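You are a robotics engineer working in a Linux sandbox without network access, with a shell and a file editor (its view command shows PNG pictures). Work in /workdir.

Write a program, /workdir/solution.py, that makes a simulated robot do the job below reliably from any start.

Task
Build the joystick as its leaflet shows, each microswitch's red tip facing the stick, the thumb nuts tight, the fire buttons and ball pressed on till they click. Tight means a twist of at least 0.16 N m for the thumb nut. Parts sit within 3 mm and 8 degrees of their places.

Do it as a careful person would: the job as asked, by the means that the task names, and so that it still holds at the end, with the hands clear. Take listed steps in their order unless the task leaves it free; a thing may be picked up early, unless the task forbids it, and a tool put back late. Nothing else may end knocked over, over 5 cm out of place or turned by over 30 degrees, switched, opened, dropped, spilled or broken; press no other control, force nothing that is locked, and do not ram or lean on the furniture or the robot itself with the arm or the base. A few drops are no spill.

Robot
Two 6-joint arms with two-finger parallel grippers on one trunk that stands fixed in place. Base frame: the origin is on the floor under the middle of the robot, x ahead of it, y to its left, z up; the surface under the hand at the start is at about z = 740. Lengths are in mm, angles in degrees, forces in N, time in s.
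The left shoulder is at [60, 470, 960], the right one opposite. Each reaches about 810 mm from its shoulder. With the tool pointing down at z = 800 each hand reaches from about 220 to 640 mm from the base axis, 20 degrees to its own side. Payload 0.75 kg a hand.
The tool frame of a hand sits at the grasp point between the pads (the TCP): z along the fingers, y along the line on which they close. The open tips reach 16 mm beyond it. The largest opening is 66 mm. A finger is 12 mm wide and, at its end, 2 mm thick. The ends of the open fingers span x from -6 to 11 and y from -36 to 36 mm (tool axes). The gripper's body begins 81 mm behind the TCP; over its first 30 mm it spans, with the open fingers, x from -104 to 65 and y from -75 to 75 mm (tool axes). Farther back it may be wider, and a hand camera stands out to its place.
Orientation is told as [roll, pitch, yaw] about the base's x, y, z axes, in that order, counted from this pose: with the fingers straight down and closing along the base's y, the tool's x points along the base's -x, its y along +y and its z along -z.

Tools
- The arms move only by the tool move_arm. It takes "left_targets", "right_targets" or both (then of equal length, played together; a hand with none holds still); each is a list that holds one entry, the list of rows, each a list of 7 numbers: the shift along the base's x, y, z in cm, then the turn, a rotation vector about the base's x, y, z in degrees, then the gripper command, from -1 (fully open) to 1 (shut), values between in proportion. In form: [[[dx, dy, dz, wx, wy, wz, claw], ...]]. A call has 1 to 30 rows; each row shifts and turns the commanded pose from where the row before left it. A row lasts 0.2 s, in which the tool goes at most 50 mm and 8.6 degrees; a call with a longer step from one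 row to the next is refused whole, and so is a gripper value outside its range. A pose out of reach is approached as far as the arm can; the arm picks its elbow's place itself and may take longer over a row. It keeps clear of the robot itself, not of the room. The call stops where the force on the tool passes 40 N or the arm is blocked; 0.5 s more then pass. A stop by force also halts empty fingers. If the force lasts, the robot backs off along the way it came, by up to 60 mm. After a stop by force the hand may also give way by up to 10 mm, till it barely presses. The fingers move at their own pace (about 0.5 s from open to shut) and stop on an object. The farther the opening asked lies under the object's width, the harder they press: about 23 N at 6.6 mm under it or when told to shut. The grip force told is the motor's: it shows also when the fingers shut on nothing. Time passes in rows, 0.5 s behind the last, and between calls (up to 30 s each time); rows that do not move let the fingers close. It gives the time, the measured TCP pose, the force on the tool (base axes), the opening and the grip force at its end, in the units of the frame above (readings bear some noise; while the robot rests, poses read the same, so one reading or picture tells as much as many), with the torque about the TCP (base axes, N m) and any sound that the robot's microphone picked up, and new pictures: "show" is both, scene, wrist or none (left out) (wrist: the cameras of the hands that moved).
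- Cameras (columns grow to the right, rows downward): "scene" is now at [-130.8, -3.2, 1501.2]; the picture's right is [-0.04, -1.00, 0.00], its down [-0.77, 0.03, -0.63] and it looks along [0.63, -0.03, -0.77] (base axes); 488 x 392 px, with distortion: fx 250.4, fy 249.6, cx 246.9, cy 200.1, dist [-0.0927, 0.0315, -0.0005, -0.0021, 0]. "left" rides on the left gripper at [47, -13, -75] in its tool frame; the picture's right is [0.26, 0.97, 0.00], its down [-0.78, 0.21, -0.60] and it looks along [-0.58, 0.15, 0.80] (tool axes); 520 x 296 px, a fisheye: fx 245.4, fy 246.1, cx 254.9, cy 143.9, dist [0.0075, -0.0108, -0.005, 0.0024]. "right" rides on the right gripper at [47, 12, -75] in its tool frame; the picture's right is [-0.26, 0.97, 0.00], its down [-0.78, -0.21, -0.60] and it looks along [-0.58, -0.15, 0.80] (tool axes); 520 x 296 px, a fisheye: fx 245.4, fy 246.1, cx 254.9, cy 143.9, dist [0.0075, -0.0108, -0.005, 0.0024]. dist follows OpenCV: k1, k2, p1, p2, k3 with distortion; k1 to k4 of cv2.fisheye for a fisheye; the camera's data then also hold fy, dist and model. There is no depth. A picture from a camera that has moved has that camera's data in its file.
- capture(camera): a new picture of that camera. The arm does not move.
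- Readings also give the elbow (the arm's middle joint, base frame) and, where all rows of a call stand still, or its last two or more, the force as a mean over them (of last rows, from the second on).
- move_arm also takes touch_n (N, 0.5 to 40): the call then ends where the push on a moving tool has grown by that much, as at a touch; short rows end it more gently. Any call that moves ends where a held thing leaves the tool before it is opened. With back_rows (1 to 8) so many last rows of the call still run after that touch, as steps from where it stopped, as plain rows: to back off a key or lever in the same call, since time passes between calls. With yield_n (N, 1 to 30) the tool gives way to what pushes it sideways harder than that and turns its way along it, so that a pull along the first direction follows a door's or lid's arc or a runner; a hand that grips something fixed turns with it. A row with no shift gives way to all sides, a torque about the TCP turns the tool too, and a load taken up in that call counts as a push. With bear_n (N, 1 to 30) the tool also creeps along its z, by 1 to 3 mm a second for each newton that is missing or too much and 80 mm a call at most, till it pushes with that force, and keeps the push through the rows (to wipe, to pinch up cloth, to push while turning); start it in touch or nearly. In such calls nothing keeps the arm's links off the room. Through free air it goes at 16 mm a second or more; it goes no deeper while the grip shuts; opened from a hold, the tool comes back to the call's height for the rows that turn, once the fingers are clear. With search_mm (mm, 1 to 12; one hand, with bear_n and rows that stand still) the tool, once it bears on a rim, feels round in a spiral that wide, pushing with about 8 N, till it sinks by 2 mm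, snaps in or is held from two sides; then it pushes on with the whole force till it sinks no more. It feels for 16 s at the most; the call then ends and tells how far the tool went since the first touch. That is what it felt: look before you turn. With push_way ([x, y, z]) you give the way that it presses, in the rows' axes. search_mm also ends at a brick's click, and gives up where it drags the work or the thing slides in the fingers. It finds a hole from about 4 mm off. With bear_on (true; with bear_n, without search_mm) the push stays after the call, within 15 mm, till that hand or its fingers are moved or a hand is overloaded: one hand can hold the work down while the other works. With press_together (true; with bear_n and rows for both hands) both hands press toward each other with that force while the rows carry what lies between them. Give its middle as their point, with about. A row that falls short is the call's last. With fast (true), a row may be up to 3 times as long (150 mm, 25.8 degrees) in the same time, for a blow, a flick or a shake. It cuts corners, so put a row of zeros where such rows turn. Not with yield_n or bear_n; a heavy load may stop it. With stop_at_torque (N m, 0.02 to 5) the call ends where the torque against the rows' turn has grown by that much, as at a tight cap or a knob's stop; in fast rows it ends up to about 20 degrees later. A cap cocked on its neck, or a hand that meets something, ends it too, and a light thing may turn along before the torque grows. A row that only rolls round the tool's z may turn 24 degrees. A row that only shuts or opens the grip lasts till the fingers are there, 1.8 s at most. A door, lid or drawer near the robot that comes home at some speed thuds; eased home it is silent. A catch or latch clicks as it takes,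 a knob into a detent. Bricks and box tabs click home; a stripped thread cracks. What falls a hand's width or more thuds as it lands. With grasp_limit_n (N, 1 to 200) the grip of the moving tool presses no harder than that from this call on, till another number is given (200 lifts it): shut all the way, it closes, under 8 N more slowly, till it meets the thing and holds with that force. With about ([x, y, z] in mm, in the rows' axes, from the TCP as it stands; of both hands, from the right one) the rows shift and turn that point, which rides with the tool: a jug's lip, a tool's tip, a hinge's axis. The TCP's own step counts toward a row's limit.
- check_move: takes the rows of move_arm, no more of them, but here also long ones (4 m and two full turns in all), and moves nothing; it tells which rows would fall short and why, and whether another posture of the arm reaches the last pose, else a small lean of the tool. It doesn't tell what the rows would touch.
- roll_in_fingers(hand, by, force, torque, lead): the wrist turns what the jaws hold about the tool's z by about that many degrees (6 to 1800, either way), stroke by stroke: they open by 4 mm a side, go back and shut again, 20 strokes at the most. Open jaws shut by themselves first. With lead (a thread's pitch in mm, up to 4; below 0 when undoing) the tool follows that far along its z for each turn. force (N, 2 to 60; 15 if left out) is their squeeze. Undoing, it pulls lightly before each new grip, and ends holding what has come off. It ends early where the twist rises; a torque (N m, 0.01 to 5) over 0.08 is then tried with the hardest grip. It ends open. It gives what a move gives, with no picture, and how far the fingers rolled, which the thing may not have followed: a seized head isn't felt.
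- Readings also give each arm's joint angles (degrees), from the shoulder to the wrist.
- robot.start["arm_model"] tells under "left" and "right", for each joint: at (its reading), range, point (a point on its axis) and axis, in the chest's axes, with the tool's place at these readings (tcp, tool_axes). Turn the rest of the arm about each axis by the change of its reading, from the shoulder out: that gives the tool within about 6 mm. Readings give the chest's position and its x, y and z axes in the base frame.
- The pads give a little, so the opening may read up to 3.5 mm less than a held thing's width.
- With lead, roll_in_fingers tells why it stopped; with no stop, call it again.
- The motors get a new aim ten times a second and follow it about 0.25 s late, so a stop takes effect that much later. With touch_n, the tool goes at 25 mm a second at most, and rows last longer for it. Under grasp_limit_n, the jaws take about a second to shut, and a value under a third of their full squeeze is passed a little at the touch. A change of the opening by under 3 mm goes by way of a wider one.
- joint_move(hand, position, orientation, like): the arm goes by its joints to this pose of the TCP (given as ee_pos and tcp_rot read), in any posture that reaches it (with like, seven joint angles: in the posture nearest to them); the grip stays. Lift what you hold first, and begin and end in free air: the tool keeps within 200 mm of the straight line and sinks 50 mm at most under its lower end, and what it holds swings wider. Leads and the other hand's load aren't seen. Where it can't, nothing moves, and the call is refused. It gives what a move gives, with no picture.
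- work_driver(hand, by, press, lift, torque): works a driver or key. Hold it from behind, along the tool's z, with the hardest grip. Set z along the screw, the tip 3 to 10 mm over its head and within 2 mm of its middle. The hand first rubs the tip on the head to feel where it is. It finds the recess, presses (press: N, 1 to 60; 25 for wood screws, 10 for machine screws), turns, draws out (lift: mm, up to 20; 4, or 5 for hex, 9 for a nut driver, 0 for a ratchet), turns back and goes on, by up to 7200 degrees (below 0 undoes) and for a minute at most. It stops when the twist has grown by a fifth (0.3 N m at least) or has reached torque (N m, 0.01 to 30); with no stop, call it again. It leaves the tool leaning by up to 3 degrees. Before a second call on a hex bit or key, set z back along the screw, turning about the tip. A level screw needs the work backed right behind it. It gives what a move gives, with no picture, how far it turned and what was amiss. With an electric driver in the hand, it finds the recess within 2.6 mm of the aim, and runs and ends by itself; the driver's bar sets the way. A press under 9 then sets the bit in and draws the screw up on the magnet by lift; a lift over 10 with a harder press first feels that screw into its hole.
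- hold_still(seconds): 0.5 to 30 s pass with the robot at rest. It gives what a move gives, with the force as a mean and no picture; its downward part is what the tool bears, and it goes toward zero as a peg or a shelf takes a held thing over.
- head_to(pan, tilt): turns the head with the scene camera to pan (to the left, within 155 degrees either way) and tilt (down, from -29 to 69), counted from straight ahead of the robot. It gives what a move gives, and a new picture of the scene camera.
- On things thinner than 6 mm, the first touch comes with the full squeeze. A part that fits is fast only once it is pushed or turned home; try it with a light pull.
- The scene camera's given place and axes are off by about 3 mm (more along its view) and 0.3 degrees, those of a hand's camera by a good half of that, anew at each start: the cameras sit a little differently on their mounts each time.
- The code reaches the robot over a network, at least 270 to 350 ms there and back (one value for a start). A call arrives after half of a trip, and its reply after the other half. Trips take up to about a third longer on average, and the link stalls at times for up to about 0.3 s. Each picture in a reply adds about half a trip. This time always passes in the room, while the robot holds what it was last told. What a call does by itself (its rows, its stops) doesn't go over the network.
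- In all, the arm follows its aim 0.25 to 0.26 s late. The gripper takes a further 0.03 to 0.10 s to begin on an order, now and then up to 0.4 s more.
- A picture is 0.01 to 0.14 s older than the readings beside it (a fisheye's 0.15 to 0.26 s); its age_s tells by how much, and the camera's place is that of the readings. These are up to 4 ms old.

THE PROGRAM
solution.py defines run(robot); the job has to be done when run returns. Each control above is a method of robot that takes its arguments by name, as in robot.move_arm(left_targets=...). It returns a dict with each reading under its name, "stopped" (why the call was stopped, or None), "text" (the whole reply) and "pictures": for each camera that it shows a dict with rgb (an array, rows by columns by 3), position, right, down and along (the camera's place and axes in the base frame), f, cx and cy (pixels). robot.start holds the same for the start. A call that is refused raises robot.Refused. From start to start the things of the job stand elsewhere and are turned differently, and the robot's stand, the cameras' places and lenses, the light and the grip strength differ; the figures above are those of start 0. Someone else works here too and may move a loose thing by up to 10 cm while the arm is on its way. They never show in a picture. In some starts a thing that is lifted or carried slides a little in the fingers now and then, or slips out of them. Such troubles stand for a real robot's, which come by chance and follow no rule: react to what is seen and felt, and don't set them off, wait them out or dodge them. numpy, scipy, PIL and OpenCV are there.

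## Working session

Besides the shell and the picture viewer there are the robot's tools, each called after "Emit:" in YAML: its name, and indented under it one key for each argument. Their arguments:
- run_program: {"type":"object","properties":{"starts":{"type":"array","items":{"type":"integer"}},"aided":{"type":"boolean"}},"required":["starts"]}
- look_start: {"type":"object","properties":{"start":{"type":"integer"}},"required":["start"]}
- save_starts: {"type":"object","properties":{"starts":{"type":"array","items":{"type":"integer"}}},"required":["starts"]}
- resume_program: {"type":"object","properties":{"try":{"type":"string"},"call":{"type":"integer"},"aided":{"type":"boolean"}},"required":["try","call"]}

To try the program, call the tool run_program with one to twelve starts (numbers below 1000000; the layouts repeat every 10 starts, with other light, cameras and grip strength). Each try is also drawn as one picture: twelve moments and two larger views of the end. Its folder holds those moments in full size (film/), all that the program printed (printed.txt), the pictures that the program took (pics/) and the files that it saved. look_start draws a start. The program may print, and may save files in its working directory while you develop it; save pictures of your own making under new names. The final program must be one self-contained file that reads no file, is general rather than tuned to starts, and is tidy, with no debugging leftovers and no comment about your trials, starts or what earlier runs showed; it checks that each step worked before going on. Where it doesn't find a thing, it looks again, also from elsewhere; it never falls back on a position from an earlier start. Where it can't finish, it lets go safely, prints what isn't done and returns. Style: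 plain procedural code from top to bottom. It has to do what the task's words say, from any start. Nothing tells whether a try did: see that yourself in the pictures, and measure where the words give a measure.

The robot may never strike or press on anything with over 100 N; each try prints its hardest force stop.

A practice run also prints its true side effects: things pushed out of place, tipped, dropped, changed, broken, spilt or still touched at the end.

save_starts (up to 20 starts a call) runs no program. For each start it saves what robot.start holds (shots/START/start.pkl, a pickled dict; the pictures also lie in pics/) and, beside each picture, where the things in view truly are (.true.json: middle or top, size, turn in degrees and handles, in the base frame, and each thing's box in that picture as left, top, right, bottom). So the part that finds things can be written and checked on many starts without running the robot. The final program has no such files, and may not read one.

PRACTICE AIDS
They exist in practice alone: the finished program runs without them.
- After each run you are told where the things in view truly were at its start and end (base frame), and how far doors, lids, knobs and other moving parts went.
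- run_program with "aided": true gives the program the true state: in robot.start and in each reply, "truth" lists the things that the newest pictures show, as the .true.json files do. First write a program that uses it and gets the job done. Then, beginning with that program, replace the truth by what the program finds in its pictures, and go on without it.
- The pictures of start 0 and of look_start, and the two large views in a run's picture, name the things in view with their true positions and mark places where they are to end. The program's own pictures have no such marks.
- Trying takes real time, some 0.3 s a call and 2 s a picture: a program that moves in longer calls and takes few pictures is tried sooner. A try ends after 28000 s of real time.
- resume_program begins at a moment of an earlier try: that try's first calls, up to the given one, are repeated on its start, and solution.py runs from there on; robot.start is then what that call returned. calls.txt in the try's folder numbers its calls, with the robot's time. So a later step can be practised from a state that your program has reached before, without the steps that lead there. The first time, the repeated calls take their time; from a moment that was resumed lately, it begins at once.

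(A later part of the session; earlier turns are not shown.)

```bash
cd /workdir; cat src/g_plan.py src/h_take.py src/i_setup.py
```

```text
# --------------------------------------------------------------------------------- choosing a grip

def hold(width, low, bite, lean, yaws=(0,), places=((0, 0),), rolls=(0,), play=6.0, give=4.5):
    """A way to hold a thing: its width there, the height of the fingertips, how far behind them the grip's middle lies,
    how far the hand may lean while it fits the part (below 0: for carrying only), the room beside each open finger,
    and how far under the width the opening may read."""
    return dict(width=width, low=low, bite=bite, lean=lean, yaws=yaws, places=places, rolls=rolls,
                opening=width + 2 * play, least=width - give)


HOLDS = dict(
    case=[hold(3, 17, 12, -1, (0, 180), ((0, 53.5), (0, -53.5)), (0, -9, 9, -18, 18), play=7, give=2.7)],
    bush=[hold(19.5, 8.3, 1.7, 0), hold(20, 3, 4, -1)],
    switch=[hold(16, 2.5, 3.5, 0, (90, 270), ((0, 3),)),
            hold(16, 2, 4, -1, (90, 270, 70, 110, 250, 290), ((0, 1),), (0, -8, 8), play=10),
            hold(35, 2, 4, -1, (0, 180), ((0, 3.5),), give=9)],
    shaft=[hold(8.3, 50, 9, 40)],
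    gate=[hold(30, -0.5, 3, 32, rolls=(0, -9, 9, -18, 18))],
    cover=[hold(43, 5.5, 4, 40, range(0, 360, 15))],
    nut=[hold(24, 5, 4.5, 0, places=((-3.6, 0),)), hold(24, 5, 4.5, -1)],
    button=[hold(21.2, 23.5, 3, 24), hold(29, 13, 7, -1)],
    washer=[hold(17.2, 4, 3.5, 24)],
    ball=[hold(35, 6.5, 8, 16)],
)
TURNS = {kind: np.array([flat(0, 0, 0, yaw) for yaw in range(0, 360, 15 if kind in ROUND else 180 if kind == "gate" else 360)])
         for kind in HOLDS}


def pick_options(hand, kind, T, way):
    """The grips of a way to hold a thing: each as a tool pose in the thing's frame, with the turned pose of the thing
    at which it is taken best, the cost of that, and the hand's lean."""
    grips, extra, leans = [], [], []
    for place, yaw, lean, roll in itertools.product(way["places"], way["yaws"], range(-40, 57, 8), way["rolls"]):
        G = flat(0, 0, 0, yaw) @ frame(turn=(0, -lean, 0)) @ frame(turn=(roll, 0, 0)) @ FINGERS_DOWN
        G[:3, 3] = np.r_[place, 0] - apply(G, np.array(TIP) - (0, 0, way["bite"]))
        tips = apply(G, [(x, y * (way["opening"] / 2 + 2), TIP[2]) for x in (-1.1, 9.5) for y in (0, -1, 1)])[:, 2]
        G[2, 3] += max(way["low"] - tips[[0, 3]].min(), TABLE + 1 - T[2, 3] - tips.min())
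        grips.append(G)
        leans.append(abs(lean))
        extra.append((lean / 22) ** 2 + (roll / 9) ** 2 + 0.7 * HOLDS[kind].index(way) +
                     (abs(np.cos(np.radians(yaw))) if kind == "cover" else 1.5 * (yaw % 90 > 0)))
    turned = T @ TURNS[kind]
    costs = pose_costs(hand, turned[:, None] @ grips, way["opening"], 7, 1, kind, np.array(extra))
    return np.array(grips), turned[costs.argmin(0)], costs.min(0), np.array(leans)


def free_seats(kind):
    return np.array([seat for seat in STEPS[kind]["seats"] if all(other != kind or norm((seat - T)[:3, 3]) > 1 for other, T in built)])


def seat_costs(hand, kind, seats, grips, extra=0.0):
    """The seats with all their turns, and the costs of fitting a part there with each grip."""
    turned = np.array([seat @ flat(0, 0, 0, yaw) for seat in seats for yaw in STEPS[kind]["turns"]])
    poses = known["case"] @ flat(0, 0, STEPS[kind]["release"]) @ turned[:, None] @ grips
    if is_built("cover"):
        extra = extra + 1.5 * np.abs(poses[..., :3, 0] @ known["case"][:3, 0])   # the boss stays in the camera's view
    if kind == "nut":
        extra = extra + np.maximum(solve(hand, poses)[..., 5] + 50, 0) / 40   # the wrist has room for a stroke
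    return turned, pose_costs(hand, poses, HOLDS[kind][0]["width"] + 1, 1.5, -2, kind, extra)


def plan_direct(kind, T, seats):
    """The cheapest way to take a part so that it can go straight to one of the seats."""
    plans, way = [], HOLDS[kind][0]
    for hand in HANDS:
        grips, turned, costs, leans = pick_options(hand, kind, T, way)
        total = seat_costs(hand, kind, seats, grips, np.where(leans <= way["lean"], costs, np.inf))[1].min(0)
        best = total.argmin()
        plans.append(dict(cost=total[best], hand=hand, kind=kind, way=way, at=turned[best], grip=grips[best]))
    return min(plans, key=lambda plan: plan["cost"])


def upright_cost(hand, places):
    """The cost of the posture with the fingers straight down at places."""
    poses = np.tile(FINGERS_DOWN, (len(places), 1, 1))
    poses[:, :3, 3] = places
    return posture_cost(hand, solve(hand, poses) * [1, 1, 1, 1, 1, 0])


def free_places(kind, seats=(), reserved=()):
    """Poses at which a thing can be laid down, and how ill they suit a new, upright grip on it for one of the seats."""
    grid = np.mgrid[260:600:15, -300:301:15, TABLE + 4:TABLE + 5].reshape(3, -1).T
    cost = np.min([upright_cost(hand, grid) + (upright_cost(hand, (known["case"] @ seats)[:, :3, 3]).min() if len(seats) else 0)
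                   for hand in HANDS], 0)
    room = room_at(grid, kind)
    for T in [*reserved, *[known["case"]] * (kind != "case")]:
        room = np.minimum(room, distance(FOOTPRINT, apply(inv(T), grid)) - 28)
    size = np.abs(HULL[kind][:, :2]).max(0).min()
    cost = np.where(room > size + 20, np.minimum(cost, 30) + (np.maximum(size + 45 - room, 0) / 12) ** 2, np.inf)
    best = [i for i in np.argsort(cost)[:300] if np.isfinite(cost[i])]
    poses = np.array([flat(*grid[i, :2], TABLE, yaw) for i in best for yaw in range(0, 360, 20)]).reshape(-1, 4, 4)
    outline = HULL[kind][cv2.convexHull(HULL[kind][:, :2].astype(np.float32), returnPoints=False)[:, 0]]
    outline = np.vstack([segment(a, b, 12)[0] for a, b in zip(outline, np.roll(outline, 1, 0))]) * (1, 1, 0) + (0, 0, 4)
    return poses, np.repeat(cost[best], 18) + np.where(room_at(spread(poses, outline), kind).min(-1, initial=99) > 15, 0, np.inf)


def plan_move(kind, T, places, place_costs, hands=HANDS):
    """The cheapest way to take a thing and lay it at one of several poses."""
    plans = [dict(cost=np.inf)]
    for hand, way in itertools.product(hands, HOLDS[kind] if len(places) else ()):
        grips, turned, costs, _ = pick_options(hand, kind, T, way)
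        best = np.argsort(costs)[:16]
        extra = costs[best] + (place_costs + np.linalg.norm(places[:, :2, 3] - T[:2, 3], axis=1) / 300)[:, None]
        total = pose_costs(hand, places[:, None] @ grips[best], way["opening"], 10, 3, kind, extra)
        place, i = np.unravel_index(total.argmin(), total.shape)
        plans.append(dict(cost=total.min(), hand=hand, kind=kind, way=way, at=turned[best[i]], grip=grips[best[i]], to=places[place]))
    return min(plans, key=lambda plan: plan["cost"])


# Places for the case where both hands reach it from straight above, and how much each is disliked.
STATIONS = [(flat(280 + dx, -15 + dy, TABLE, yaw + turn) @ flat(-STICK, 0), (dx / 15) ** 2 + (dy / 15) ** 2 + (turn / 15) ** 2 + 3 * (yaw > 0))
            for dx in (0, -8) for dy in (0, -12, 15) for yaw in (-90, 90) for turn in (0, -12, 12)]
FOOTPRINT = [block(0, 0, 92, 55, 0, 40, BLACK)]
LIFTING_RANGE = 578.0   # farther from its shoulder, an arm is too weak to lift the case


# ------------------------------------------------------------------------ finding, taking, laying down

LARGE = ("case", "cover", "gate")
GOOD_FIT = dict(case=0.62, cover=0.4, gate=0.5, shaft=0.4, nut=0.62, button=0.5, washer=0.55, bush=0.6, switch=0.62, ball=0.6)


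def lying_height(kind):
    return TABLE + GATE_HEIGHT * (kind == "gate" and not now["gate taken"])


def candidates(kind, pic, blobs, near):
    """Guesses at a thing's pose from a picture's patches: the likely ones first, among those the nearest to a place."""
    eye, guesses = pic["pose"][:3, 3], []
    middle = lying_height(kind) + HULL[kind][:, 2].max() / 2

    def rank(blob):
        shunned = sum(norm(blob["at"] - place) < 30 for place in now["shunned"])
        return max(unlikeness(kind, blob), 5) + norm(blob["at"] - near) / 100 + 6 * shunned

    for blob in sorted(blobs, key=rank):
        at = blob["at"] - (blob["at"] - eye[:2]) * (middle - TABLE - 6) / (eye[2] - TABLE)
        taken = [distance(FOOTPRINT, apply(inv(known["case"]), (*at, TABLE + 5))) < 8] if "case" in known and kind != "case" else []
        if unlikeness(kind, blob) < 30 and not any(taken + [norm(at - T[:2, 3]) < 15 for T in guesses]):
            guesses.append(flat(*at, lying_height(kind), blob["yaw"]))
    return guesses


def reach_to(hand, T):
    return norm(T[:2, 3] - arms[hand]["shoulder"][:2])


def nearest_hand(T):
    return min(HANDS, key=lambda hand: (bool(arms[hand]["held"]), reach_to(hand, T)))


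def examine(hand, kind, guess, heading=None, sure=False):
    """Look at a place from close by. Gives the thing's pose if it lies there. Views of the case also calibrate the arm."""
    park(OTHER[hand])
    pic = look_at(hand, guess[:3, 3] + (45 if kind == "case" and is_built("shaft") else 10) * UP, 1.45 if kind in LARGE else 1.1, heading)
    if kind in ("case", "gate"):
        yaws = [turn + flip for turn in ((-4, 0, 4) if sure else range(-10, 11, 4)) for flip in ((0,) if sure or kind == "gate" else (0, 180))]
    else:
        yaws = [0] if kind in ROUND else range(0, 360, 5 if kind == "cover" else 12)
    solids, doubt = (assembly(), (10, 10, 10, 3, 3, 8)) if kind == "case" else (SOLIDS[kind], (8, 8, 0.5, 0.3, 0.3, 8))
    T, quality, information = locate(pic, solids, [guess @ flat(0, 0, 0, yaw) for yaw in yaws], 38, doubt)
    if quality < GOOD_FIT["cover" if kind == "case" and is_built("cover") else kind]:
        return None
    if kind == "case" and not built:
        T = add_sighting(hand, pic, T, information, now["case moves"])
    if kind == "gate" and not now["gate taken"]:
        stand = SOLIDS["rest"] + moved(SOLIDS["shaft"], SHAFT_ON_REST) * (not now["shaft taken"])
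        T = max(T @ TURNS["gate"], key=lambda M: fit(pic, stand, M, (1, 1, 1, 0.5, 0.5, 1), (3, 2), [(SOLIDS["gate"], T)])[1])
        known["rest"] = T
    return flat(*T[:2, 3], guess[2, 3], yaw_of(T))


def guesses_at(kind, near):
    """Places where a thing may lie: as the head sees the table, and then as the hands see it from above."""
    if kind == "case" and "case was" in now:
        T = now.pop("case was")
        near = T[:2, 3]
        yield flat(*near, TABLE, yaw_of(T))
    yield from candidates(kind, now["scene"], now["blobs"], near)[:6]
    for place in sorted(itertools.product((330, 540), range(-280, 500, 180)), key=lambda place: norm(np.subtract(place, near))):
        hand = nearest_hand(flat(*place))
        park(OTHER[hand])
        pic = look_at(hand, np.r_[place, TABLE], 2.2)
        yield from candidates(kind, pic, blobs_in(top_view(pic, np.subtract(place, 140), (280, 280), 2.0)), place)[:2]


def find(kind, near=(300, 0)):
    """The pose of a thing: the patches that look like it are examined in turn."""
    for guess in guesses_at(kind, near):
        T = examine(nearest_hand(guess), kind, guess)
        if T is not None:
            explain(apply(T, HULL[kind]))
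            return T
    raise Trouble(f"no {kind} is to be seen")


def lose_case():
    now["case was"] = known.pop("case")
    raise Trouble("the case is not where it was")


def study_case(hand, turns):
    """Calibrate an arm by views of the case from several sides."""
    out = known["case"][:2, 3] - arms[hand]["shoulder"][:2]
    seen = 0
    for turn in turns:
        T = examine(hand, "case", known["case"], np.degrees(np.arctan2(out[1], out[0])) + turn, sure=True)
        if T is not None:
            known["case"], seen = T, seen + 1
    if seen < 2:
        lose_case()


def is_gripped(hand):
    way = arms[hand]["held"]["way"]
    return way["least"] < opening(hand) < way["opening"] - 3


def check_grip(hand):
    if not is_gripped(hand):
        kind, arms[hand]["held"] = arms[hand]["held"]["kind"], None
        raise Trouble(f"the {kind} has slipped out of the fingers")


def grip(hand, kind, way, pose, lift):
    """Shut the fingers on a thing that has this pose in the tool frame, and lift it."""
    start = tool(hand)
    set_fingers(hand, 0)
    arms[hand]["held"] = dict(kind=kind, way=way, pose=pose, gripped=pose)
    stuck = is_gripped(hand) and lift > 0 and not glide(hand, raised(start, lift), pace=0.15)
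    if stuck:
        glide(hand, start, pace=0.15, free=False)
    if stuck or not is_gripped(hand):
        let_go(hand, way["opening"])
        raise Trouble(f"the {kind} did not come up")


def take(plan, lift=22):
    """Check a thing's place from just above it, grip it and lift it."""
    hand, kind, way, T = plan["hand"], plan["kind"], plan["way"], plan["at"]
    hover = 26 if kind in ("case", "ball") else 16
    park(OTHER[hand])
    arms[hand]["claw"] = claw_for(way["opening"] + 14)
    travel(hand, solve(hand, raised(T @ plan["grip"], hover + 12)))
    solids = assembly() if kind == "case" else SOLIDS[kind]
    seen, quality, _ = locate(snap(hand), solids, [T], 12, (4, 4, 0.4, 0.3, 0.3, 4), bodies(kind))
    if quality < 0.7 * GOOD_FIT[kind]:
        known.pop("rest" if kind in ("shaft", "gate") else kind, None)
        raise Trouble(f"the {kind} is not where it was")
    goal = flat(*seen[:3, 3], yaw_of(T if kind in ROUND else seen)) @ plan["grip"]
    arms[hand]["claw"] = claw_for(way["opening"])
    glide(hand, raised(goal, hover))
    settle(hand, raised(goal, hover), 1.5, tries=2)
    glide(hand, raised(goal, 0.5), pace=0.2)
    settle(hand, goal, 1.0, tries=2)
    missed = apply(inv(tool(hand)), apply(goal, TIP)) - TIP
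    if norm(missed) > 5:
        raise Trouble(f"the fingers did not get down to the {kind}")
    grip(hand, kind, way, frame(missed * (1, 0, 1)) @ inv(plan["grip"]), lift)
    now[kind + " taken"] = True


def see_held(hand, pic):
    """Correct the pose of the thing in the fingers by a picture. Unless it has plainly slid, it is near where it was gripped."""
    held = arms[hand]["held"]
    kind, others, pivot = held["kind"], bodies(held["kind"]), apply(inv(held["gripped"]), TIP)
    T, quality, _ = fit(pic, SOLIDS[kind], tool(hand) @ held["gripped"], (1.5, 1.5, 0.4, 0.7, 0.7, 1.5), (6, 4, 3, 2, 2), others, pivot)
    slid, better, _ = fit(pic, SOLIDS[kind], tool(hand) @ held["pose"], (3, 3, 2, 6, 6, 3), (10, 6, 4, 3, 2, 2), others, pivot)
    if max(quality, better) < 0.8 * GOOD_FIT[kind]:
        raise Trouble(f"the {kind} has slid in the fingers")
    if better > quality + 0.12:
        T, held["gripped"] = slid, inv(tool(hand)) @ slid
    held["pose"] = inv(tool(hand)) @ T


def let_go(hand, width, rise=30):
    set_fingers(hand, width)
    arms[hand]["held"] = None
    glide(hand, raised(tool(hand), rise), pace=0.3)


def lay_down(hand, place):
    """Lay the held thing on the table."""
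    held = arms[hand]["held"]
    travel(hand, solve(hand, raised(place, 15) @ inv(held["pose"])))
    check_grip(hand)
    goal = place @ inv(held["pose"])
    goal = raised(goal, max(0, TABLE + 1 - apply(goal, hand_points(held["way"]["opening"])[0])[:, 2].min()))
    glide(hand, raised(goal, -1), pace=0.1, free=False)
    let_go(hand, held["way"]["opening"])


# ------------------------------------------------------------------------------------- getting ready

def wake_up(robot):
    """Learn the arms, and where the cameras truly sit on the hands."""
    now.update({"robot": robot, "reply": robot.start, "case moves": 0, "clicks": 0, "shunned": [],
                "gate taken": False, "shaft taken": False, "unchecked": None})
    for hand in HANDS:
        set_up_arm(hand)
        develop(hand)
    read_table()
    for hand in HANDS:
        travel(hand, solve(hand, flat(340, 230 * arms[hand]["side"], 890) @ FINGERS_DOWN))
        wide = snap(hand)
        set_fingers(hand, 26)
        fit_mount(hand, [wide, snap(hand)])
        park(hand)
    call("head_to", pan=0, tilt=52)


def get_bearings():
    """Map the table, and find the case and the parts rest anew if they are not where they were."""
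    survey()
    if "case" not in known:
        now["case moves"] += 1
        known["case"] = find("case")
        if not sightings[1:]:
            nearest = nearest_hand(known["case"])
            study_case(nearest, (60, -60))
            study_case(OTHER[nearest], (70, -70, 0))
        survey()
    if "rest" not in known and not now["gate taken"]:
        find("gate")
        survey()
    if "case" not in known:
        raise Trouble("the case is not where it was")


def shift(kind, T, places, place_costs, hands=HANDS):
    """Carry a thing to the best of several places."""
    plan = plan_move(kind, T, places, place_costs, hands)
    if not np.isfinite(plan["cost"]):
        now["shunned"].append(T[:2, 3])
        raise Trouble(f"there is no way to move the {kind}")
    take(plan)
    lay_down(plan["hand"], plan["to"])
    return plan


def clutter_near(poses, margin):
    """The clutter that lies within a margin of the case at any of these poses."""
    cells = np.c_[np.argwhere(now["clutter"]) * now["view"]["cell"] + now["view"]["corner"], np.full(now["clutter"].sum(), TABLE + 5)]
    cells = cells[np.linalg.norm(cells - poses[0][:3, 3], axis=1) < 350]
    cells = cells[np.min([distance(FOOTPRINT, apply(inv(T), cells)) for T in poses], 0) < margin]
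    return cells[:, :2] if len(cells) > 20 else cells[:0, :2]


def clear_away(cells, reserved):
    """Move the part that lies on some cells of the map to a free place."""
    blob, kind = min(itertools.product(now["blobs"], ("bush", "switch", "nut", "button", "washer", "ball")),
                     key=lambda pair: unlikeness(pair[1], pair[0]) + np.linalg.norm(cells - pair[0]["at"], axis=1).min())
    guesses = candidates(kind, now["scene"], [blob], blob["at"])
    T = examine(nearest_hand(guesses[0]), kind, guesses[0]) if guesses else None
    if T is None:
        raise Trouble("something unknown lies in the case's way")
    explain(apply(T, HULL[kind]))
    shift(kind, T, *free_places(kind, free_seats(kind), reserved))


def drags():
    """Straight ways over the table that bring the case near enough to a shoulder to be lifted: cost, hand and poses."""
    for hand, angle in itertools.product(HANDS, range(0, 360, 10)):
        poses = [flat(*length * spin(2, angle)[:2, 0]) @ known["case"] for length in range(0, 200, 12)]
        ends = [i for i, T in enumerate(poses) if reach_to(hand, T) < LIFTING_RANGE - 25]
        if ends:
            poses = poses[:ends[0] + 1]
            room = min(distance(solids, apply(inv(at) @ T, HULL["case"])).min() for solids, at in bodies("case") for T in poses[1:])
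            cells = len(clutter_near(poses, 8))
            yield len(poses) / 6 + (cells > 0) * 3 + cells / 120 + 50 * (room < 8), hand, poses


def drag_case(hand, goal):
    plan = plan_move("case", known["case"], goal[None], np.zeros(1), [hand])
    if not np.isfinite(plan["cost"]):
        raise Trouble("there is no way to move the case")
    take(plan, lift=0)
    glide(hand, flat(*(goal - known.pop("case"))[:2, 3], 1) @ tool(hand), pace=0.12, free=False)
    let_go(hand, plan["way"]["opening"], 45)


def bring_case():
    """One move toward having the case where both hands reach it: clear its way, drag it or carry it. Tells whether it is there."""
    get_bearings()
    stations, costs = (np.array(column) for column in zip(*STATIONS))
    if any(norm((T - known["case"])[:2, 3]) < 12 and abs(wrap(yaw_of(T) - yaw_of(known["case"]))) < 10 for T in stations):
        if not built:
            study_case("left", (-90, 0, 90, 160))
            study_case("right", (-90, 0, 90, 160))
        return True
    in_the_way = [clutter_near([T], 36) for T in stations]
    costs = costs + [4 * (len(cells) > 0) + len(cells) / 120 for cells in in_the_way]
    best = costs.argmin()
    hands = [hand for hand in HANDS if reach_to(hand, known["case"]) < LIFTING_RANGE]
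    if not hands:
        _, hand, poses = min(drags(), key=lambda way: way[0])
        if len(clutter_near(poses, 8)):
            clear_away(clutter_near(poses, 8), [*poses, stations[best]])
        else:
            drag_case(hand, poses[-1])
    elif len(in_the_way[best]):
        clear_away(in_the_way[best], [stations[best]])
    else:
        free = np.array([len(cells) == 0 for cells in in_the_way])
        known["case"] = shift("case", known["case"], stations[free], costs[free], hands)["to"]
        now["case moves"] += 1
    return False
```

```bash
cd /workdir; cat src/j_fit.py src/k_finish.py src/l_job.py
```

```text
# ------------------------------------------------------------------------------------- fitting a part

STROKE = 220.0   # how far the wrist turns a nut at a time


def see_case(hand, pic, seat):
    """Correct the case's pose, most of all about a seat, by a picture."""
    held = arms[hand]["held"]
    others = [(SOLIDS[held["kind"]], tool(hand) @ held["pose"])] if held else []
    guess = flat(*known["case"][:2, 3], TABLE, yaw_of(known["case"]))
    T, quality, _ = fit(pic, assembly(), guess, (3, 3, 0.8 if is_built("cover") else 1.5, 0.4, 0.4, 2), (8, 5, 3, 2, 2), others, seat[:3, 3])
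    if quality < (0.35 if is_built("cover") else 0.45):
        lose_case()
    known["case"] = T


def over(hand, seat, height):
    """The tool pose that has the held part at a height above its seat."""
    return known["case"] @ flat(0, 0, height) @ seat @ inv(arms[hand]["held"]["pose"])


def part_error(hand, seat):
    """Where the held part is from its seat, in the case's axes."""
    return (inv(known["case"]) @ tool(hand) @ arms[hand]["held"]["pose"])[:3, 3] - seat[:3, 3]


def look_down(hand, seat):
    check_grip(hand)
    pic = snap(hand)
    see_held(hand, pic)
    held = arms[hand]["held"]
    if held["kind"] != "cover":
        see_case(hand, pic, seat)
    if "floor" in held:
        known["case"] = raised(known["case"], height_of(hand, seat) - (tool(hand) @ held["gripped"])[2, 3] + held["floor"])


def swung(hand, q, drop):
    """Joint angles after the shoulder alone has lowered the tool. While the other joints rest, they cannot jerk it aside."""
    return q - np.eye(6)[1] * drop / jacobian(hand, q, TIP)[2, 1]


def wrist_turns(hand, q, error, point):
    """The turns of the wrist's joints that, with a swing of the shoulder, shift a point and yaw the tool as wanted."""
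    return np.r_[0, 0, 0, np.linalg.solve(jacobian(hand, q, point)[np.ix_([0, 1, 2, 5], [1, 3, 4, 5])], error)[1:]]


def amends(hand, goal):
    point, T = arms[hand]["held"]["pose"][:3, 3], tool(hand)
    yaw = 0 if arms[hand]["held"]["kind"] in ROUND else turn_of(goal @ inv(T))[2]
    return wrist_turns(hand, joints(hand), np.r_[apply(goal, point) - apply(T, point), yaw], point)


def line_up(hand, goal):
    """Turn the wrist's joints till a swing of the shoulder would bring the held part to where it is in the goal pose."""
    for _ in range(3):
        change = amends(hand, goal)
        change *= np.abs(change) > [1, 1, 1, 0.17, 0.15, 0.5]
        if change.any():
            step_to(hand, joints(hand) + change)


def height_of(hand, seat):
    return part_error(hand, seat)[2]


def sink(hand, seat, floor):
    """Lower the held part to a height over its seat, gently at first and faster while it follows. Tells how high it stays."""
    stride, stalls = 3.5, 0
    while stalls < 2 and height_of(hand, seat) > floor + 0.7:
        height = height_of(hand, seat)
        glide(hand, over(hand, seat, max(height - stride, floor - 2)), pace=0.15, free=False)
        stride, stalls = (min(2 * stride, 12), 0) if height - height_of(hand, seat) > 1.2 else (4.5, stalls + 1)
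    return height_of(hand, seat)


def rub(hand, seat, radius, push):
    """Slide the held part round in a spiral about its seat's middle, bearing on it lightly."""
    held = arms[hand]["held"]
    size = np.abs(HULL[held["kind"]][:, :2]).max()
    middle = swung(hand, joints(hand) + amends(hand, over(hand, seat, height_of(hand, seat))), push)
    grown = np.sqrt(np.linspace(0.02, 1, 26))
    spiral = [np.r_[radius * k * spin(2, 1080 * k)[:2, 0], 0, 25 / size * k * np.sin(i * 1.1)] for i, k in enumerate(grown)]
    step_to(hand, [middle + wrist_turns(hand, middle, offset, held["pose"][:3, 3]) for offset in spiral] + [middle], free=False)


def feel_floor(hand, seat):
    """Set the held nut on the cover beside its stud: the step into its thread is too small to be told without this level."""
    held, beside = arms[hand]["held"], flat(0, 23) @ seat
    glide(hand, over(hand, beside, 14))
    glide(hand, over(hand, beside, 3), pace=0.15)
    for _ in range(4):
        height = height_of(hand, beside)
        step_to(hand, swung(hand, joints(hand), 3.5), pace=0.1, free=False)
        if height - height_of(hand, beside) < 1.5:
            break
    held["floor"] = (tool(hand) @ held["gripped"])[2, 3]
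    known["case"] = raised(known["case"], height_of(hand, beside))
    glide(hand, over(hand, beside, 17), pace=0.2)
    glide(hand, over(hand, seat, 17))


def start_thread(hand, seat):
    """Turn the held nut on its stud. If it does not sink, it is turned back. Tells whether it has caught."""
    roll = joints(hand)[5]
    step_to(hand, np.r_[swung(hand, joints(hand), 1.5)[:5], min(roll + STROKE, 160)], free=False)
    if height_of(hand, seat) < STEPS["nut"]["home"]:
        return True
    step_to(hand, np.r_[joints(hand)[:5], roll], free=False)
    return False


def enter(hand, seat):
    """Feel about the seat's middle till the held part goes in."""
    kind = arms[hand]["held"]["kind"]
    entry, home, release = (STEPS[kind][name] for name in ("entry", "home", "release"))
    for radius in (1.2, 1.6, 2.2, 1.4, 2.6):
        for _ in range(2):
            step_to(hand, swung(hand, solve(hand, over(hand, seat, entry)), -5.5), pace=0.2)
            look_down(hand, seat)
            if norm(part_error(hand, seat)[:2]) < 5 and 2 < height_of(hand, seat) - entry < 10:
                break
        line_up(hand, over(hand, seat, entry))
        step_to(hand, swung(hand, joints(hand), height_of(hand, seat) - entry + 2), pace=0.1, free=False)
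        for push in (2.5, 3.0):
            if height_of(hand, seat) > entry - 1.4:
                rub(hand, seat, radius, push)
        check_grip(hand)
        if kind == "nut":
            if height_of(hand, seat) < entry - 0.4 and start_thread(hand, seat):
                return
        elif height_of(hand, seat) < entry - 1.1:
            for _ in range(3):
                if sink(hand, seat, release) < home:
                    return
                rub(hand, seat, radius, 2.5)
    raise Trouble(f"the {kind} does not go in")


# ------------------------------------------------------------------------- bringing a part home

TIGHT = 0.2   # the twist, in N m, that a nut is tightened to


def look_again(hand):
    """Take a picture of the part that was let go last, from where the fingers rose to."""
    goal = solve(hand, known["case"] @ now["unchecked"]["view"])
    if norm((forward(hand, goal) - tool(hand))[:3, 3]) > 12:
        travel(hand, goal, margin=4)
    elif abs(goal[5] - joints(hand)[5]) > 5:
        step_to(hand, np.r_[joints(hand)[:5], goal[5]])
    if opening(hand) < 39:
        set_fingers(hand, 60)
    return snap(hand)


def see_fitted(hand):
    """The pose, counted from its seat, of the part that was let go last; None if it is not to be seen there."""
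    (kind, seat), pic = built[-1], look_again(hand)
    see_case(hand, pic, seat)
    home, others = known["case"] @ seat, [body for i, body in enumerate(bodies()) if i != len(built)]
    T, quality, _ = fit(pic, SOLIDS[kind], home, (1, 1, 2, 1, 1, 1), (6, 4, 3, 2, 2), others)
    for lift in (2, 6):
        askew, better, _ = fit(pic, SOLIDS[kind], raised(home, lift), (4, 4, 3, 15, 15, 8), (10, 8, 6, 4, 3, 2, 2), others)
        if better > quality + 0.1:
            T, quality = askew, better - 0.1
    return inv(home) @ T if quality > 0.7 * GOOD_FIT[kind] else None


def touch_top(hand, point):
    """Set the shut fingertips on a point from above."""
    poses = np.array([flat(*point, yaw) @ FINGERS_DOWN @ frame(-np.array(TIP)) for yaw in ANY_TURN])
    cost = pose_costs(hand, raised(poses, 4), 0, 3, -2, extra=np.abs(solve(hand, poses)[:, 5] - joints(hand)[5]) / 100)
    if not np.isfinite(cost.min()):
        raise Trouble("a part in the case is out of reach")
    goal = poses[cost.argmin()]
    if built[-1][0] in ("gate", "cover", "washer"):
        glide(hand, raised(tool(hand), 30))
    glide(hand, raised(tool(hand), max(0, goal[2, 3] + 12 - tool(hand)[2, 3])))
    arms[hand]["claw"] = 1.0
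    travel(hand, solve(hand, raised(goal, 7)), margin=2)
    settle(hand, raised(goal, 7))
    glide(hand, raised(goal, -2.5), pace=0.1, free=False)


def bear(hand, force):
    """Push straight down with about that force."""
    q = joints(hand)
    step_to(hand, q - 0.0573 * force * SOFTNESS * jacobian(hand, q, TIP)[2], pace=0.15, free=False)


def tamp(hand, pose):
    """Set the fingers on the highest spot of a part that lies askew, and stir it toward the middle of its seat."""
    kind, seat = built[-1]
    points = apply(known["case"] @ seat @ pose, HULL[kind] * (0.7, 0.7, 1))
    touch_top(hand, points[points[:, 2].argmax()])
    middle, there = swung(hand, joints(hand), 2.5), -(known["case"] @ seat)[:2, :2] @ pose[:2, 3]
    spots = [there * k for k in np.linspace(0, 1, 6)] + [there + 1.6 * spin(2, angle)[:2, 0] for angle in range(0, 720, 40)] + [there]
    step_to(hand, [middle + wrist_turns(hand, middle, np.r_[spot, 0, 0], TIP) for spot in spots], free=False)
    bear(hand, 5)
    glide(hand, raised(tool(hand), 30), pace=0.3)


def press_till_click(hand):
    """Push harder and harder on what is under the fingers, till it clicks."""
    for force in (6, 11, 16, 21, 26):
        if not now["clicks"]:
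            bear(hand, force)


def grip_nut(hand, seat, height, offset):
    """Look at the nut on its stud, take the case to lie under it, and grip it at an offset from the wrist's axis."""
    home, pic = known["case"] @ seat, look_again(hand)
    T, quality, _ = locate(pic, SOLIDS["nut"], [raised(home, height)], 14, (4, 4, 1.5, 0.5, 0.5, 1), bodies()[:len(built)])
    if quality < 0.7 * GOOD_FIT["nut"]:
        if see_fitted(hand) is None:
            built.pop()
            now["unchecked"] = None
        raise Trouble("the nut is not where it was")
    known["case"] = flat(*(T - home)[:2, 3]) @ known["case"]
    turned, quality, _ = fit(pic, assembly(), known["case"], (0.3, 0.3, 0.1, 0.1, 0.1, 3), pivot=seat[:3, 3])
    known["case"] = turned if quality > 0.35 else known["case"]
    goal = flat(*T[:2, 3], T[2, 3] + 23.5, yaw_of(tool(hand) @ FINGERS_DOWN)) @ FINGERS_DOWN @ flat(-offset, 0)
    glide(hand, raised(goal, 0.5), pace=0.2)
    settle(hand, goal, 0.6, (0, 0, 12), 2)
    set_fingers(hand, 0)
    step_to(hand, swung(hand, joints(hand), 1.0), free=False)
    return T[2, 3] - home[2, 3]


def roll(hand, angle, rest, **options):
    """Turn the wrist and rest for some rows. Gives the twist that the wrist then reads, or None if it was stopped."""
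    turned = drive(hand, [arms[hand]["command"] + np.eye(6)[5] * angle] * rest, **options)
    return now["reply"][hand + "_wrist_torque"][2] if turned else None


def screw_down(hand, seat):
    """Turn the nut down in long strokes, and then in short ones till the wrist reads a twist of TIGHT beyond its friction."""
    state, idle = now["unchecked"], [0.07] * 3
    for _ in range(22):
        if max(state["twists"], default=0) >= TIGHT or sum(twist >= 0.17 for twist in state["twists"]) >= 3:
            return
        state["height"] = grip_nut(hand, seat, state["height"], TIP[0] if state["seated"] else 0.8)
        twist = 0.0
        if state["seated"]:
            for _ in range(7):
                twist = max(twist, (roll(hand, 6, 7) or 0) - np.median(idle))
                if twist >= TIGHT:
                    break
            state["seated"] = twist > 0.1
        else:
            reading = roll(hand, min(STROKE, 165 - joints(hand)[5]), 3, stop_at_torque=0.1)
            state["seated"] = reading is None or reading > 0.19
            idle += [] if state["seated"] else [reading]
        step_to(hand, joints(hand), free=False)
        let_go(hand, 42, 18)
        state["twists"].append(twist)
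    raise Trouble("the nut does not get tight")


def take_back(hand, pose):
    """Grip the part that was let go last as it was held, and lift it off its seat."""
    (kind, seat), held = built[-1], now["unchecked"]["held"]
    goal = known["case"] @ seat @ flat(*pose[:3, 3], 0 if kind in ROUND else yaw_of(pose)) @ inv(held["pose"])
    set_fingers(hand, held["way"]["width"] + STEPS[kind]["gap"] / 2 + 3)
    glide(hand, raised(goal, 14))
    settle(hand, raised(goal, 14))
    glide(hand, goal, pace=0.1, free=False)
    built.pop()
    now["unchecked"] = None
    grip(hand, kind, held["way"], held["pose"], 15)


def bring_home(hand):
    """Check the part that was let go last, and screw, press or tamp it till it sits as it should."""
    kind, seat = built[-1]
    if kind == "nut":
        screw_down(hand, seat)
    for tries in range(5):
        pose = see_fitted(hand)
        if pose is None:
            if now["unchecked"].setdefault("missed", tries) < tries:
                built.pop()
                now["unchecked"] = None
                raise Trouble(f"the {kind} is not on its seat")
            now["unchecked"]["view"] = now["unchecked"]["view"] @ frame((-12, 0, -8))
        elif kind in ("button", "ball") and not now["clicks"]:
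            touch_top(hand, apply(known["case"] @ seat @ pose, (0, 0, HULL[kind][:, 2].max())))
            press_till_click(hand)
            glide(hand, raised(tool(hand), 25), pace=0.3)
        elif kind in ("shaft", "nut", "button", "ball") or (norm(pose[:2, 3]) < 2.5 and pose[2, 3] < 2.5 and tilt_of(pose) < 7):
            now["unchecked"] = None
            return
        elif tries < 3:
            tamp(hand, pose)
        else:
            take_back(hand, pose)
            break
    raise Trouble(f"the {kind} does not sit as it should")


# ------------------------------------------------------------------------------------- the whole job

PATIENCE = 7   # how many mishaps a step may have


def holder():
    return next((hand for hand in HANDS if arms[hand]["held"]), None)


def fetch(kind):
    """Take a part in a grip that fits it into the case. If it lies where no such grip is to be had, it is laid elsewhere first."""
    seats, near = free_seats(kind), (300, 0)
    for _ in range(3):
        get_bearings()
        T = known["rest"] @ SHAFT_ON_REST if kind == "shaft" else find(kind, near)
        plan = plan_direct(kind, T, seats)
        if plan["cost"] < (np.inf if kind == "shaft" else 7):
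            break
        if kind == "shaft":
            raise Trouble("the shaft is out of reach")
        near = shift(kind, T, *free_places(kind, seats))["to"][:2, 3]
    else:
        raise Trouble(f"there is no way to fit the {kind}")
    if kind == "cover":   # it will hide the case, which is therefore looked at now, from the same posture
        park(OTHER[plan["hand"]])
        travel(plan["hand"], solve(plan["hand"], raised(known["case"] @ seats[0], 18) @ plan["grip"]))
        see_case(plan["hand"], snap(plan["hand"]), seats[0])
    take(plan)


def put_in(hand):
    """Carry the held part over its seat, feel it in and let it go."""
    held = arms[hand]["held"]
    kind = held["kind"]
    turned, costs = seat_costs(hand, kind, free_seats(kind), inv(held["pose"])[None])
    if not np.isfinite(costs.min()):
        raise Trouble(f"the {kind} cannot be fitted as it is held")
    seat = turned[costs.argmin()]
    park(OTHER[hand])
    travel(hand, solve(hand, over(hand, seat, STEPS[kind]["clear"])))
    look_down(hand, seat)
    now["clicks"] = 0
    if kind == "nut":
        feel_floor(hand, seat)
    enter(hand, seat)
    if kind in ("button", "ball"):
        press_till_click(hand)
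    rise = 40 if kind == "shaft" else 20 if kind == "nut" else 30
    view, height = raised(inv(known["case"]) @ over(hand, seat, STEPS[kind]["release"]), rise), height_of(hand, seat)
    built.append((kind, seat))
    now["unchecked"] = dict(hand=hand, held=held, view=view, height=height, seated=False, twists=[])
    let_go(hand, opening(hand) + STEPS[kind]["gap"], rise)


def build_in(kind):
    """Build in the next part of a kind, going on from where the last try ended. Tells whether all of that kind are in."""
    if not now["unchecked"]:
        if not holder():
            fetch(kind)
        put_in(holder())
    bring_home(now["unchecked"]["hand"])
    return not len(free_seats(kind))


def put_away(hand):
    """Lay the held thing on a free place; the shaft goes back on its rest."""
    held = arms[hand]["held"]
    kind = held["kind"]
    if kind == "shaft" and "rest" in known:
        places, costs = known["rest"] @ SHAFT_ON_REST @ TURNS[kind], 0.0
    else:
        places, costs = free_places(kind)
    if not len(places):
        raise Trouble(f"there is no room to lay the {kind} down")
    lay_down(hand, places[pose_costs(hand, places @ inv(held["pose"]), held["way"]["opening"], 10, -20, kind, costs).argmin()])
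    now[kind + " taken"] = kind != "shaft"


def recover(trouble):
    """After a mishap, look over the table again. Unless only the case was lost, a held part is laid down to be taken anew."""
    print(f"Trying again, as {trouble}.")
    case_lost = "case" not in known
    get_bearings()
    hand = holder()
    if hand:
        check_grip(hand)
        if arms[hand]["held"]["kind"] != "shaft" and (not case_lost or arms[hand]["held"]["kind"] == "cover"):
            put_away(hand)


def persist(action, *arguments):
    """Repeat an action till it tells that it is done, and put up with some mishaps."""
    trouble, mishaps = None, 0
    for _ in range(30):
        try:
            if trouble:
                recover(trouble)
            trouble = None
            if action(*arguments):
                return
        except Trouble as mishap:
            trouble, mishaps = mishap, mishaps + 1
            if mishaps > PATIENCE:
                break
    raise trouble or Trouble("a step does not come to an end")


def stand_clear():
    """Lay down what is held and take both hands away."""
    for hand in HANDS:
        try:
            if arms[hand]["held"]:
                put_away(hand)
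            park(hand)
        except Trouble as trouble:
            print(f"The {hand} hand is not clear: {trouble}.")


def run(robot):
    try:
        wake_up(robot)
        persist(bring_case)
        for kind in STEPS:
            persist(build_in, kind)
        print("The joystick is built.")
    except Trouble as trouble:
        left = [kind for kind in STEPS if len(free_seats(kind)) or (now["unchecked"] and built[-1][0] == kind)]
        print(f"Stopped, as {trouble}. Not done: {', '.join(left)}.")
    stand_clear()
```

```bash
cd /workdir; cat dev/dbg.py dev/x2.py dev/r9.py dev/sum.sh dev/lg.sh dev/sub.py dev/show.py; ls runs | tail -5; df -h . | tail -1
```

```text
# ---- development wrapper
import pickle, time, os, traceback
np.set_printoptions(suppress=True, linewidth=200, precision=1)
D = dict(n=0, pics=0, f=open('log.txt', 'w') if os.path.basename(os.getcwd())[:1].isdigit() or True else None)
def log(*a):
    print('[%d %.0f]' % (D['n'], now.get('reply', {}).get('time_s', 0)), *[('%.2f' % x if isinstance(x, (float, np.floating)) else x) for x in a], file=D['f'], flush=True)
def pose6(T): return np.r_[T[:3, 3], tilt_of(T), yaw_of(T)]
_call = call
def call(name, **a):
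    r = _call(name, **a); D['n'] += 1
    if r.get('stopped') or name not in ('move_arm', 'capture') or 'out of reach' in r['text'] or 'heard' in r['text'] or 'click' in r['text'] or name == 'x':
        log('  CALL', name, {k: v for k, v in a.items() if 'targets' not in k}, (r.get('stopped') or '')[:90], '|', 'REACH' * ('out of reach' in r['text']), [l for l in r['text'].split('\n') if l.startswith('heard')] or '')
    return r
_develop = develop
def develop(camera):
    p = _develop(camera); D['pics'] += 1; p['id'] = D['pics']; os.makedirs('dbg', exist_ok=True)
    pickle.dump(dict({k: v for k, v in p.items() if k not in ('smooth',)}, camera=camera, truth=now['reply'].get('truth'), n=D['n'], bodies=bodies(),
                     mount=arms[camera]['mount'] if camera in HANDS else None, held=arms[camera]['held'] if camera in HANDS else None), open('dbg/p%03d.pkl' % p['id'], 'wb'))
    return p
_fit = fit
def fit(pic, solids, guess, doubt, *a, **k):
    t = time.process_time(); out = _fit(pic, solids, guess, doubt, *a, **k); kind = next((n for n, s in SOLIDS.items() if s is solids), 'several')
    log('  fit p%d' % pic['id'], kind, 'q', out[1], pose6(out[0]), 'moved', six(inv(guess) @ out[0]))
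    pickle.dump(dict(id=pic['id'], kind=kind, solids=solids, guess=guess, T=out[0], q=out[1], doubt=doubt, a=a, k=k), open('dbg/fits.pkl', 'ab'))
    return out
def checkpoint(name):
    pickle.dump(dict(arms=arms, now={k: v for k, v in now.items() if k != 'robot'}, known=known, built=built, sightings=sightings, n=D['n']), open('cp_%s.pkl' % name, 'wb'))
    log('CHECKPOINT', name)
def restore(robot, path):
    s = pickle.load(open(path, 'rb')); arms.update(s['arms']); now.update(s['now'], robot=robot, reply=robot.start); known.update(s['known']); built[:] = s['built']; sightings[:] = s['sightings']; D['n'] = s['n']
    now['scene']['id'] = 0; now.setdefault('clicks', 0)
def true_of(name, near=None):
    ts = [t for t in now['reply'].get('truth') or [] if name in t['name']]
    if near is not None: ts = sorted(ts, key=lambda t: norm(np.array(t['centre'][:2]) - near[:2]))[:1]
    return [(t['centre'], t['yaw'], t['tilt']) for t in ts]
def _wrap(name, before=None, after=None):
    f = globals()[name]
    def g(*a, **k):
        if before: before(*a, **k)
        r = f(*a, **k)
        if after: after(r, *a, **k)
        return r
    globals()[name] = g
def _plan(p): return 'none' if 'hand' not in p else '%s %s cost %.1f tilt %.0f at %s q %s' % (p['hand'], p['kind'], p['cost'], 180-tilt_of(p['grip']), pose6(p['at']), solve(p['hand'], p['at'] @ p['grip']).round()) + (' to %s' % pose6(p['to']) if 'to' in p else '')
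_wrap('take', lambda p: log('TAKE', _plan(p)), lambda r, p: log(' taken, width', opening(p['hand']), 'force', now['reply'][p['hand']+'_contact_force']))
_wrap('add_sighting', None, lambda r, h, *a, **k: log(' offset', h, arms[h]['offset'], pose6(r)))
_wrap('lay_down', lambda h, p: log('LAY', pose6(p)))
_wrap('settle', lambda h, g, *a, **k: D.update(e0=apply(tool(h), TIP)-apply(g, TIP), n0=D['n']), lambda r, h, g, *a, **k: log('  settle', D['e0'], '->', apply(tool(h), TIP)-apply(g, TIP), D['n']-D['n0']))
_wrap('survey', lambda: log('SURVEY'))
_drive = drive
def drive(hand, commands, *a, **k):
    c0, q0, t0 = arms[hand]['command'].copy(), read_joints(hand), now['reply']['time_s']; ok = _drive(hand, commands, *a, **k)
    pickle.dump(dict(h=hand, c0=c0, q0=q0, cs=np.array(commands), c1=arms[hand]['command'].copy(), q=read_joints(hand), ok=ok, n=D['n'], t0=t0, t=now['reply']['time_s'], k=k,
                     f=now['reply'][hand+'_contact_force'], held=(arms[hand]['held'] or {}).get('kind')), open('moves.pkl', 'ab'))
    return ok
def force(h): return np.array(now['reply'][h+'_contact_force'])
PATIENCE = 3
def _tool_axes(hand, e): return (inv(tool(hand))[:3, :3] @ known['case'][:3, :3] @ (e*(1, 1, 0)))[:2]
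def _cp(prefix): checkpoint('%s_%d' % (prefix, D['n']))
def _tr(kind, seat): 
    c = true_of('case'); t = true_of(kind, (known['case'] @ seat)[:3, 3]) if 'case' in known else []
    if not (c and t): return t, c
    return 'true', (inv(flat(*c[0][0][:2], 740, c[0][1]) @ seat) @ np.r_[t[0][0], 1])[:3], 'yaw %.0f' % wrap(t[0][1] - c[0][1] - yaw_of(seat)), 'tilt', t[0][2], 'case', c[0][0][:2], c[0][1]
_wrap('enter', lambda h, s: (D.update(seat=s), log('ENTER', arms[h]['held']['kind'], h, pose6(s), 'err', part_error(h, s), 'in hand', arms[h]['held']['pose'][:3, 3], 'q', joints(h).round())), lambda r, h, s: (D.pop('seat'), log('IN', part_error(h, s))))
_wrap('put_in', lambda h: _cp('put_' + arms[h]['held']['kind']))
_wrap('bring_home', lambda h: _cp('home_' + built[-1][0]), lambda r, h: (log('DONE', built[-1][0]), _cp('done_' + built[-1][0])))
_wrap('bring_case', None, lambda r: (log('CASE', r, pose6(known['case']) if 'case' in known else None, true_of('case')), _cp('ready' if r else 'case')))
_wrap('line_up', lambda h, g: D.update(n0=D['n']), lambda r, h, g: log('  lined', part_error(h, D['seat']), D['n']-D['n0']))
_wrap('see_fitted', None, lambda r, h: log('FITTED', built[-1][0], None if r is None else six(r), *_tr(*built[-1])))
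_wrap('bear', None, lambda r, h, f: log('BEAR', f, force(h), apply(inv(known['case']) @ tool(h), TIP), 'clicks', now['clicks']))
_wrap('feel_floor', lambda h, s: D.update(z0=known['case'][2, 3]), lambda r, h, s: log('  floor shift', known['case'][2, 3] - D['z0']))
_wrap('tamp', lambda h, p: log('TAMP'))
_wrap('take_back', lambda h, p: log('TAKE BACK'))
_wrap('rub', lambda h, s, r, p: log('  rub', r))
_wrap('drag_case', lambda h, g: log('DRAG', h, pose6(known['case']), pose6(g)), lambda r, h, g: log(' dragged'))
_wrap('grip_nut', None, lambda r, h, s, *a: log('NUT', r, opening(h), *_tr('nut', s)))
_wrap('roll', None, lambda r, h, a, *x, **k: log(' roll', a, r))
_wrap('recover', lambda t: (D.pop('seat', 0), log('TROUBLE', t, '@', ' < '.join(f.name for f in traceback.extract_tb(t.__traceback__)[::-1] if f.name != 'g'))))
_wrap('examine', None, lambda r, h, k, g, *a, **x: log(' examine', h, k, pose6(g), None if r is None else pose6(r), true_of(k, g[:3, 3])))
_step_to = step_to
def step_to(hand, path, free=True, **k):
    r = _step_to(hand, path, free, **k)
    if not free and 'seat' in D and arms[hand]['held'] and 'case' in known: log('   at', part_error(hand, D['seat']), 'F', force(hand).round())
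    return r
_run = run
def run(robot):
    try: _run(robot)
    except Exception: log(traceback.format_exc())
    log('END', [k for k, _ in built])
def run(robot):
    try:
        restore(robot, '/workdir/runs/034_start8/cp_near.pkl'); hand = now['hand']; now.update(shunned=[], unchecked=None)
        f = open('/workdir/runs/035_start8/moves.pkl', 'rb')
        try:
            while True: m = pickle.load(f)
        except EOFError: pass
        arms[hand]['command'] = m['c1']; D['n'] = 733; let_go(hand, 40, 40); built.append(('nut', STEPS['nut']['seats'][now['i']])); del known['case']
        for kind in ('nut', 'button', 'washer', 'ball'): persist(build_in, kind)
        stand_clear()
    except Exception as e: log(traceback.format_exc())
#!/bin/bash
# sum.sh RUN : one line per start
cd /workdir; for d in runs/$1_*; do echo "$(basename $d): $(grep -E 'DONE|CASE True' $d/log.txt | sed -E 's/.*DONE //;s/.*CASE True.*/case/' | cut -c1-3 | tr '\n' ' ') | $(tail -1 $d/log.txt | cut -d' ' -f1,2) $(tail -1 $d/printed.txt | cut -c1-100)"; grep -E "TROUBLE|Error|heard: [^s]" $d/log.txt | sed 's/ < build_in < persist//' | cut -c1-150 | sed 's/^/     /' | head -${2:-6}; done
#!/bin/bash
# lg.sh RUNPREFIX [from-call] [to-call]: log with only the best fit of each picture and kind
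python3 - "$@" <<'P'
import sys,glob,re
d=sorted(glob.glob('/workdir/runs/'+sys.argv[1]+'*'))[0]; a=int(sys.argv[2]) if len(sys.argv)>2 else 0; b=int(sys.argv[3]) if len(sys.argv)>3 else 1e9
out=[]; n=0
for l in open(d+'/log.txt'):
    m=re.match(r'\[(\d+) ',l)
    if m: n=int(m.group(1))
    if not a<=n<=b: continue
    l=re.sub(r' +',' ',l.rstrip()).replace('[ ','[').replace(' ]',']').replace('-0. ','0 ').replace('. ',' ').replace('.]',']'); f=re.search(r'fit (p\d+ \w+) q ([\d.]+)',l)
    if f and out and f.group(1)+' ' in out[-1]:
        if float(f.group(2))>float(re.search(r' q ([\d.]+)',out[-1]).group(1)): out[-1]=l
    else: out.append(l)
print('\n'.join(x[:230] for x in out))
P
def sub(f,a,b,n=1):
    f='/workdir/'+f; s=open(f).read(); assert a in s,(f,a); open(f,'w').write(s.replace(a,b) if n==0 else s.replace(a,b,n))
def between(f,a,b,new):
    f='/workdir/'+f; s=open(f).read(); i=s.index(a); j=s.index(b,i) if b else len(s); open(f,'w').write(s[:i]+new+s[j:])
"""show.py RUN ids... : pictures with the last fit of each kind overlaid"""
from lib import *
import argparse,os
def load_pic(d,i):
    p=pickle.load(open(f'{d}/dbg/p{i:03d}.pkl','rb')); p['smooth']=cv2.GaussianBlur(p['rgb'].astype(np.float32),(0,0),.6); return p
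def load_fits(d):
    out=[]
    if not os.path.exists(f'{d}/dbg/fits.pkl'): return out
    f=open(f'{d}/dbg/fits.pkl','rb')
    while True:
        try: out.append(pickle.load(f))
        except EOFError: return out
def rundir(a): return sorted(glob.glob(f'/workdir/runs/{a}*'))[0]
if __name__=='__main__':
    a=argparse.ArgumentParser(); a.add_argument('d'); a.add_argument('n',nargs='+',type=int); a.add_argument('-s',type=float,default=1.3); a.add_argument('-c',type=int,default=3); a.add_argument('-r',default=None); a.add_argument('-raw',action='store_true'); a.add_argument('-both',action='store_true')
    a=a.parse_args(); d=rundir(a.d); F=load_fits(d); ims=[]
    for i in a.n:
        p=load_pic(d,i); best={}
        for f in F:
            if f['id']==i and (f['kind'] not in best or f['q']>best[f['kind']]['q']): best[f['kind']]=f
        for raw in ([True,False] if a.both else [a.raw]):
            im=overlay(p,[] if raw else [(f['solids'],f['T']) for f in best.values()],a.s,mask=False)
            if a.r: x0,y0,x1,y1=[int(int(v)*a.s) for v in a.r.split(',')]; im=im[y0:y1,x0:x1]
            if p['camera']!='scene': im=im[::-1,::-1].copy()
            cv2.putText(im,f"p{i} "+' '.join('%s %.2f'%(k,f['q']) for k,f in best.items()),(3,14),0,.5,(0,255,255),1); ims.append(im)
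    sheet(ims,min(a.c,len(ims)))
032_start8
033_start8
034_start8
035_start8
036_start8
/dev/vda        252G  2.7G   79G   4% /
```

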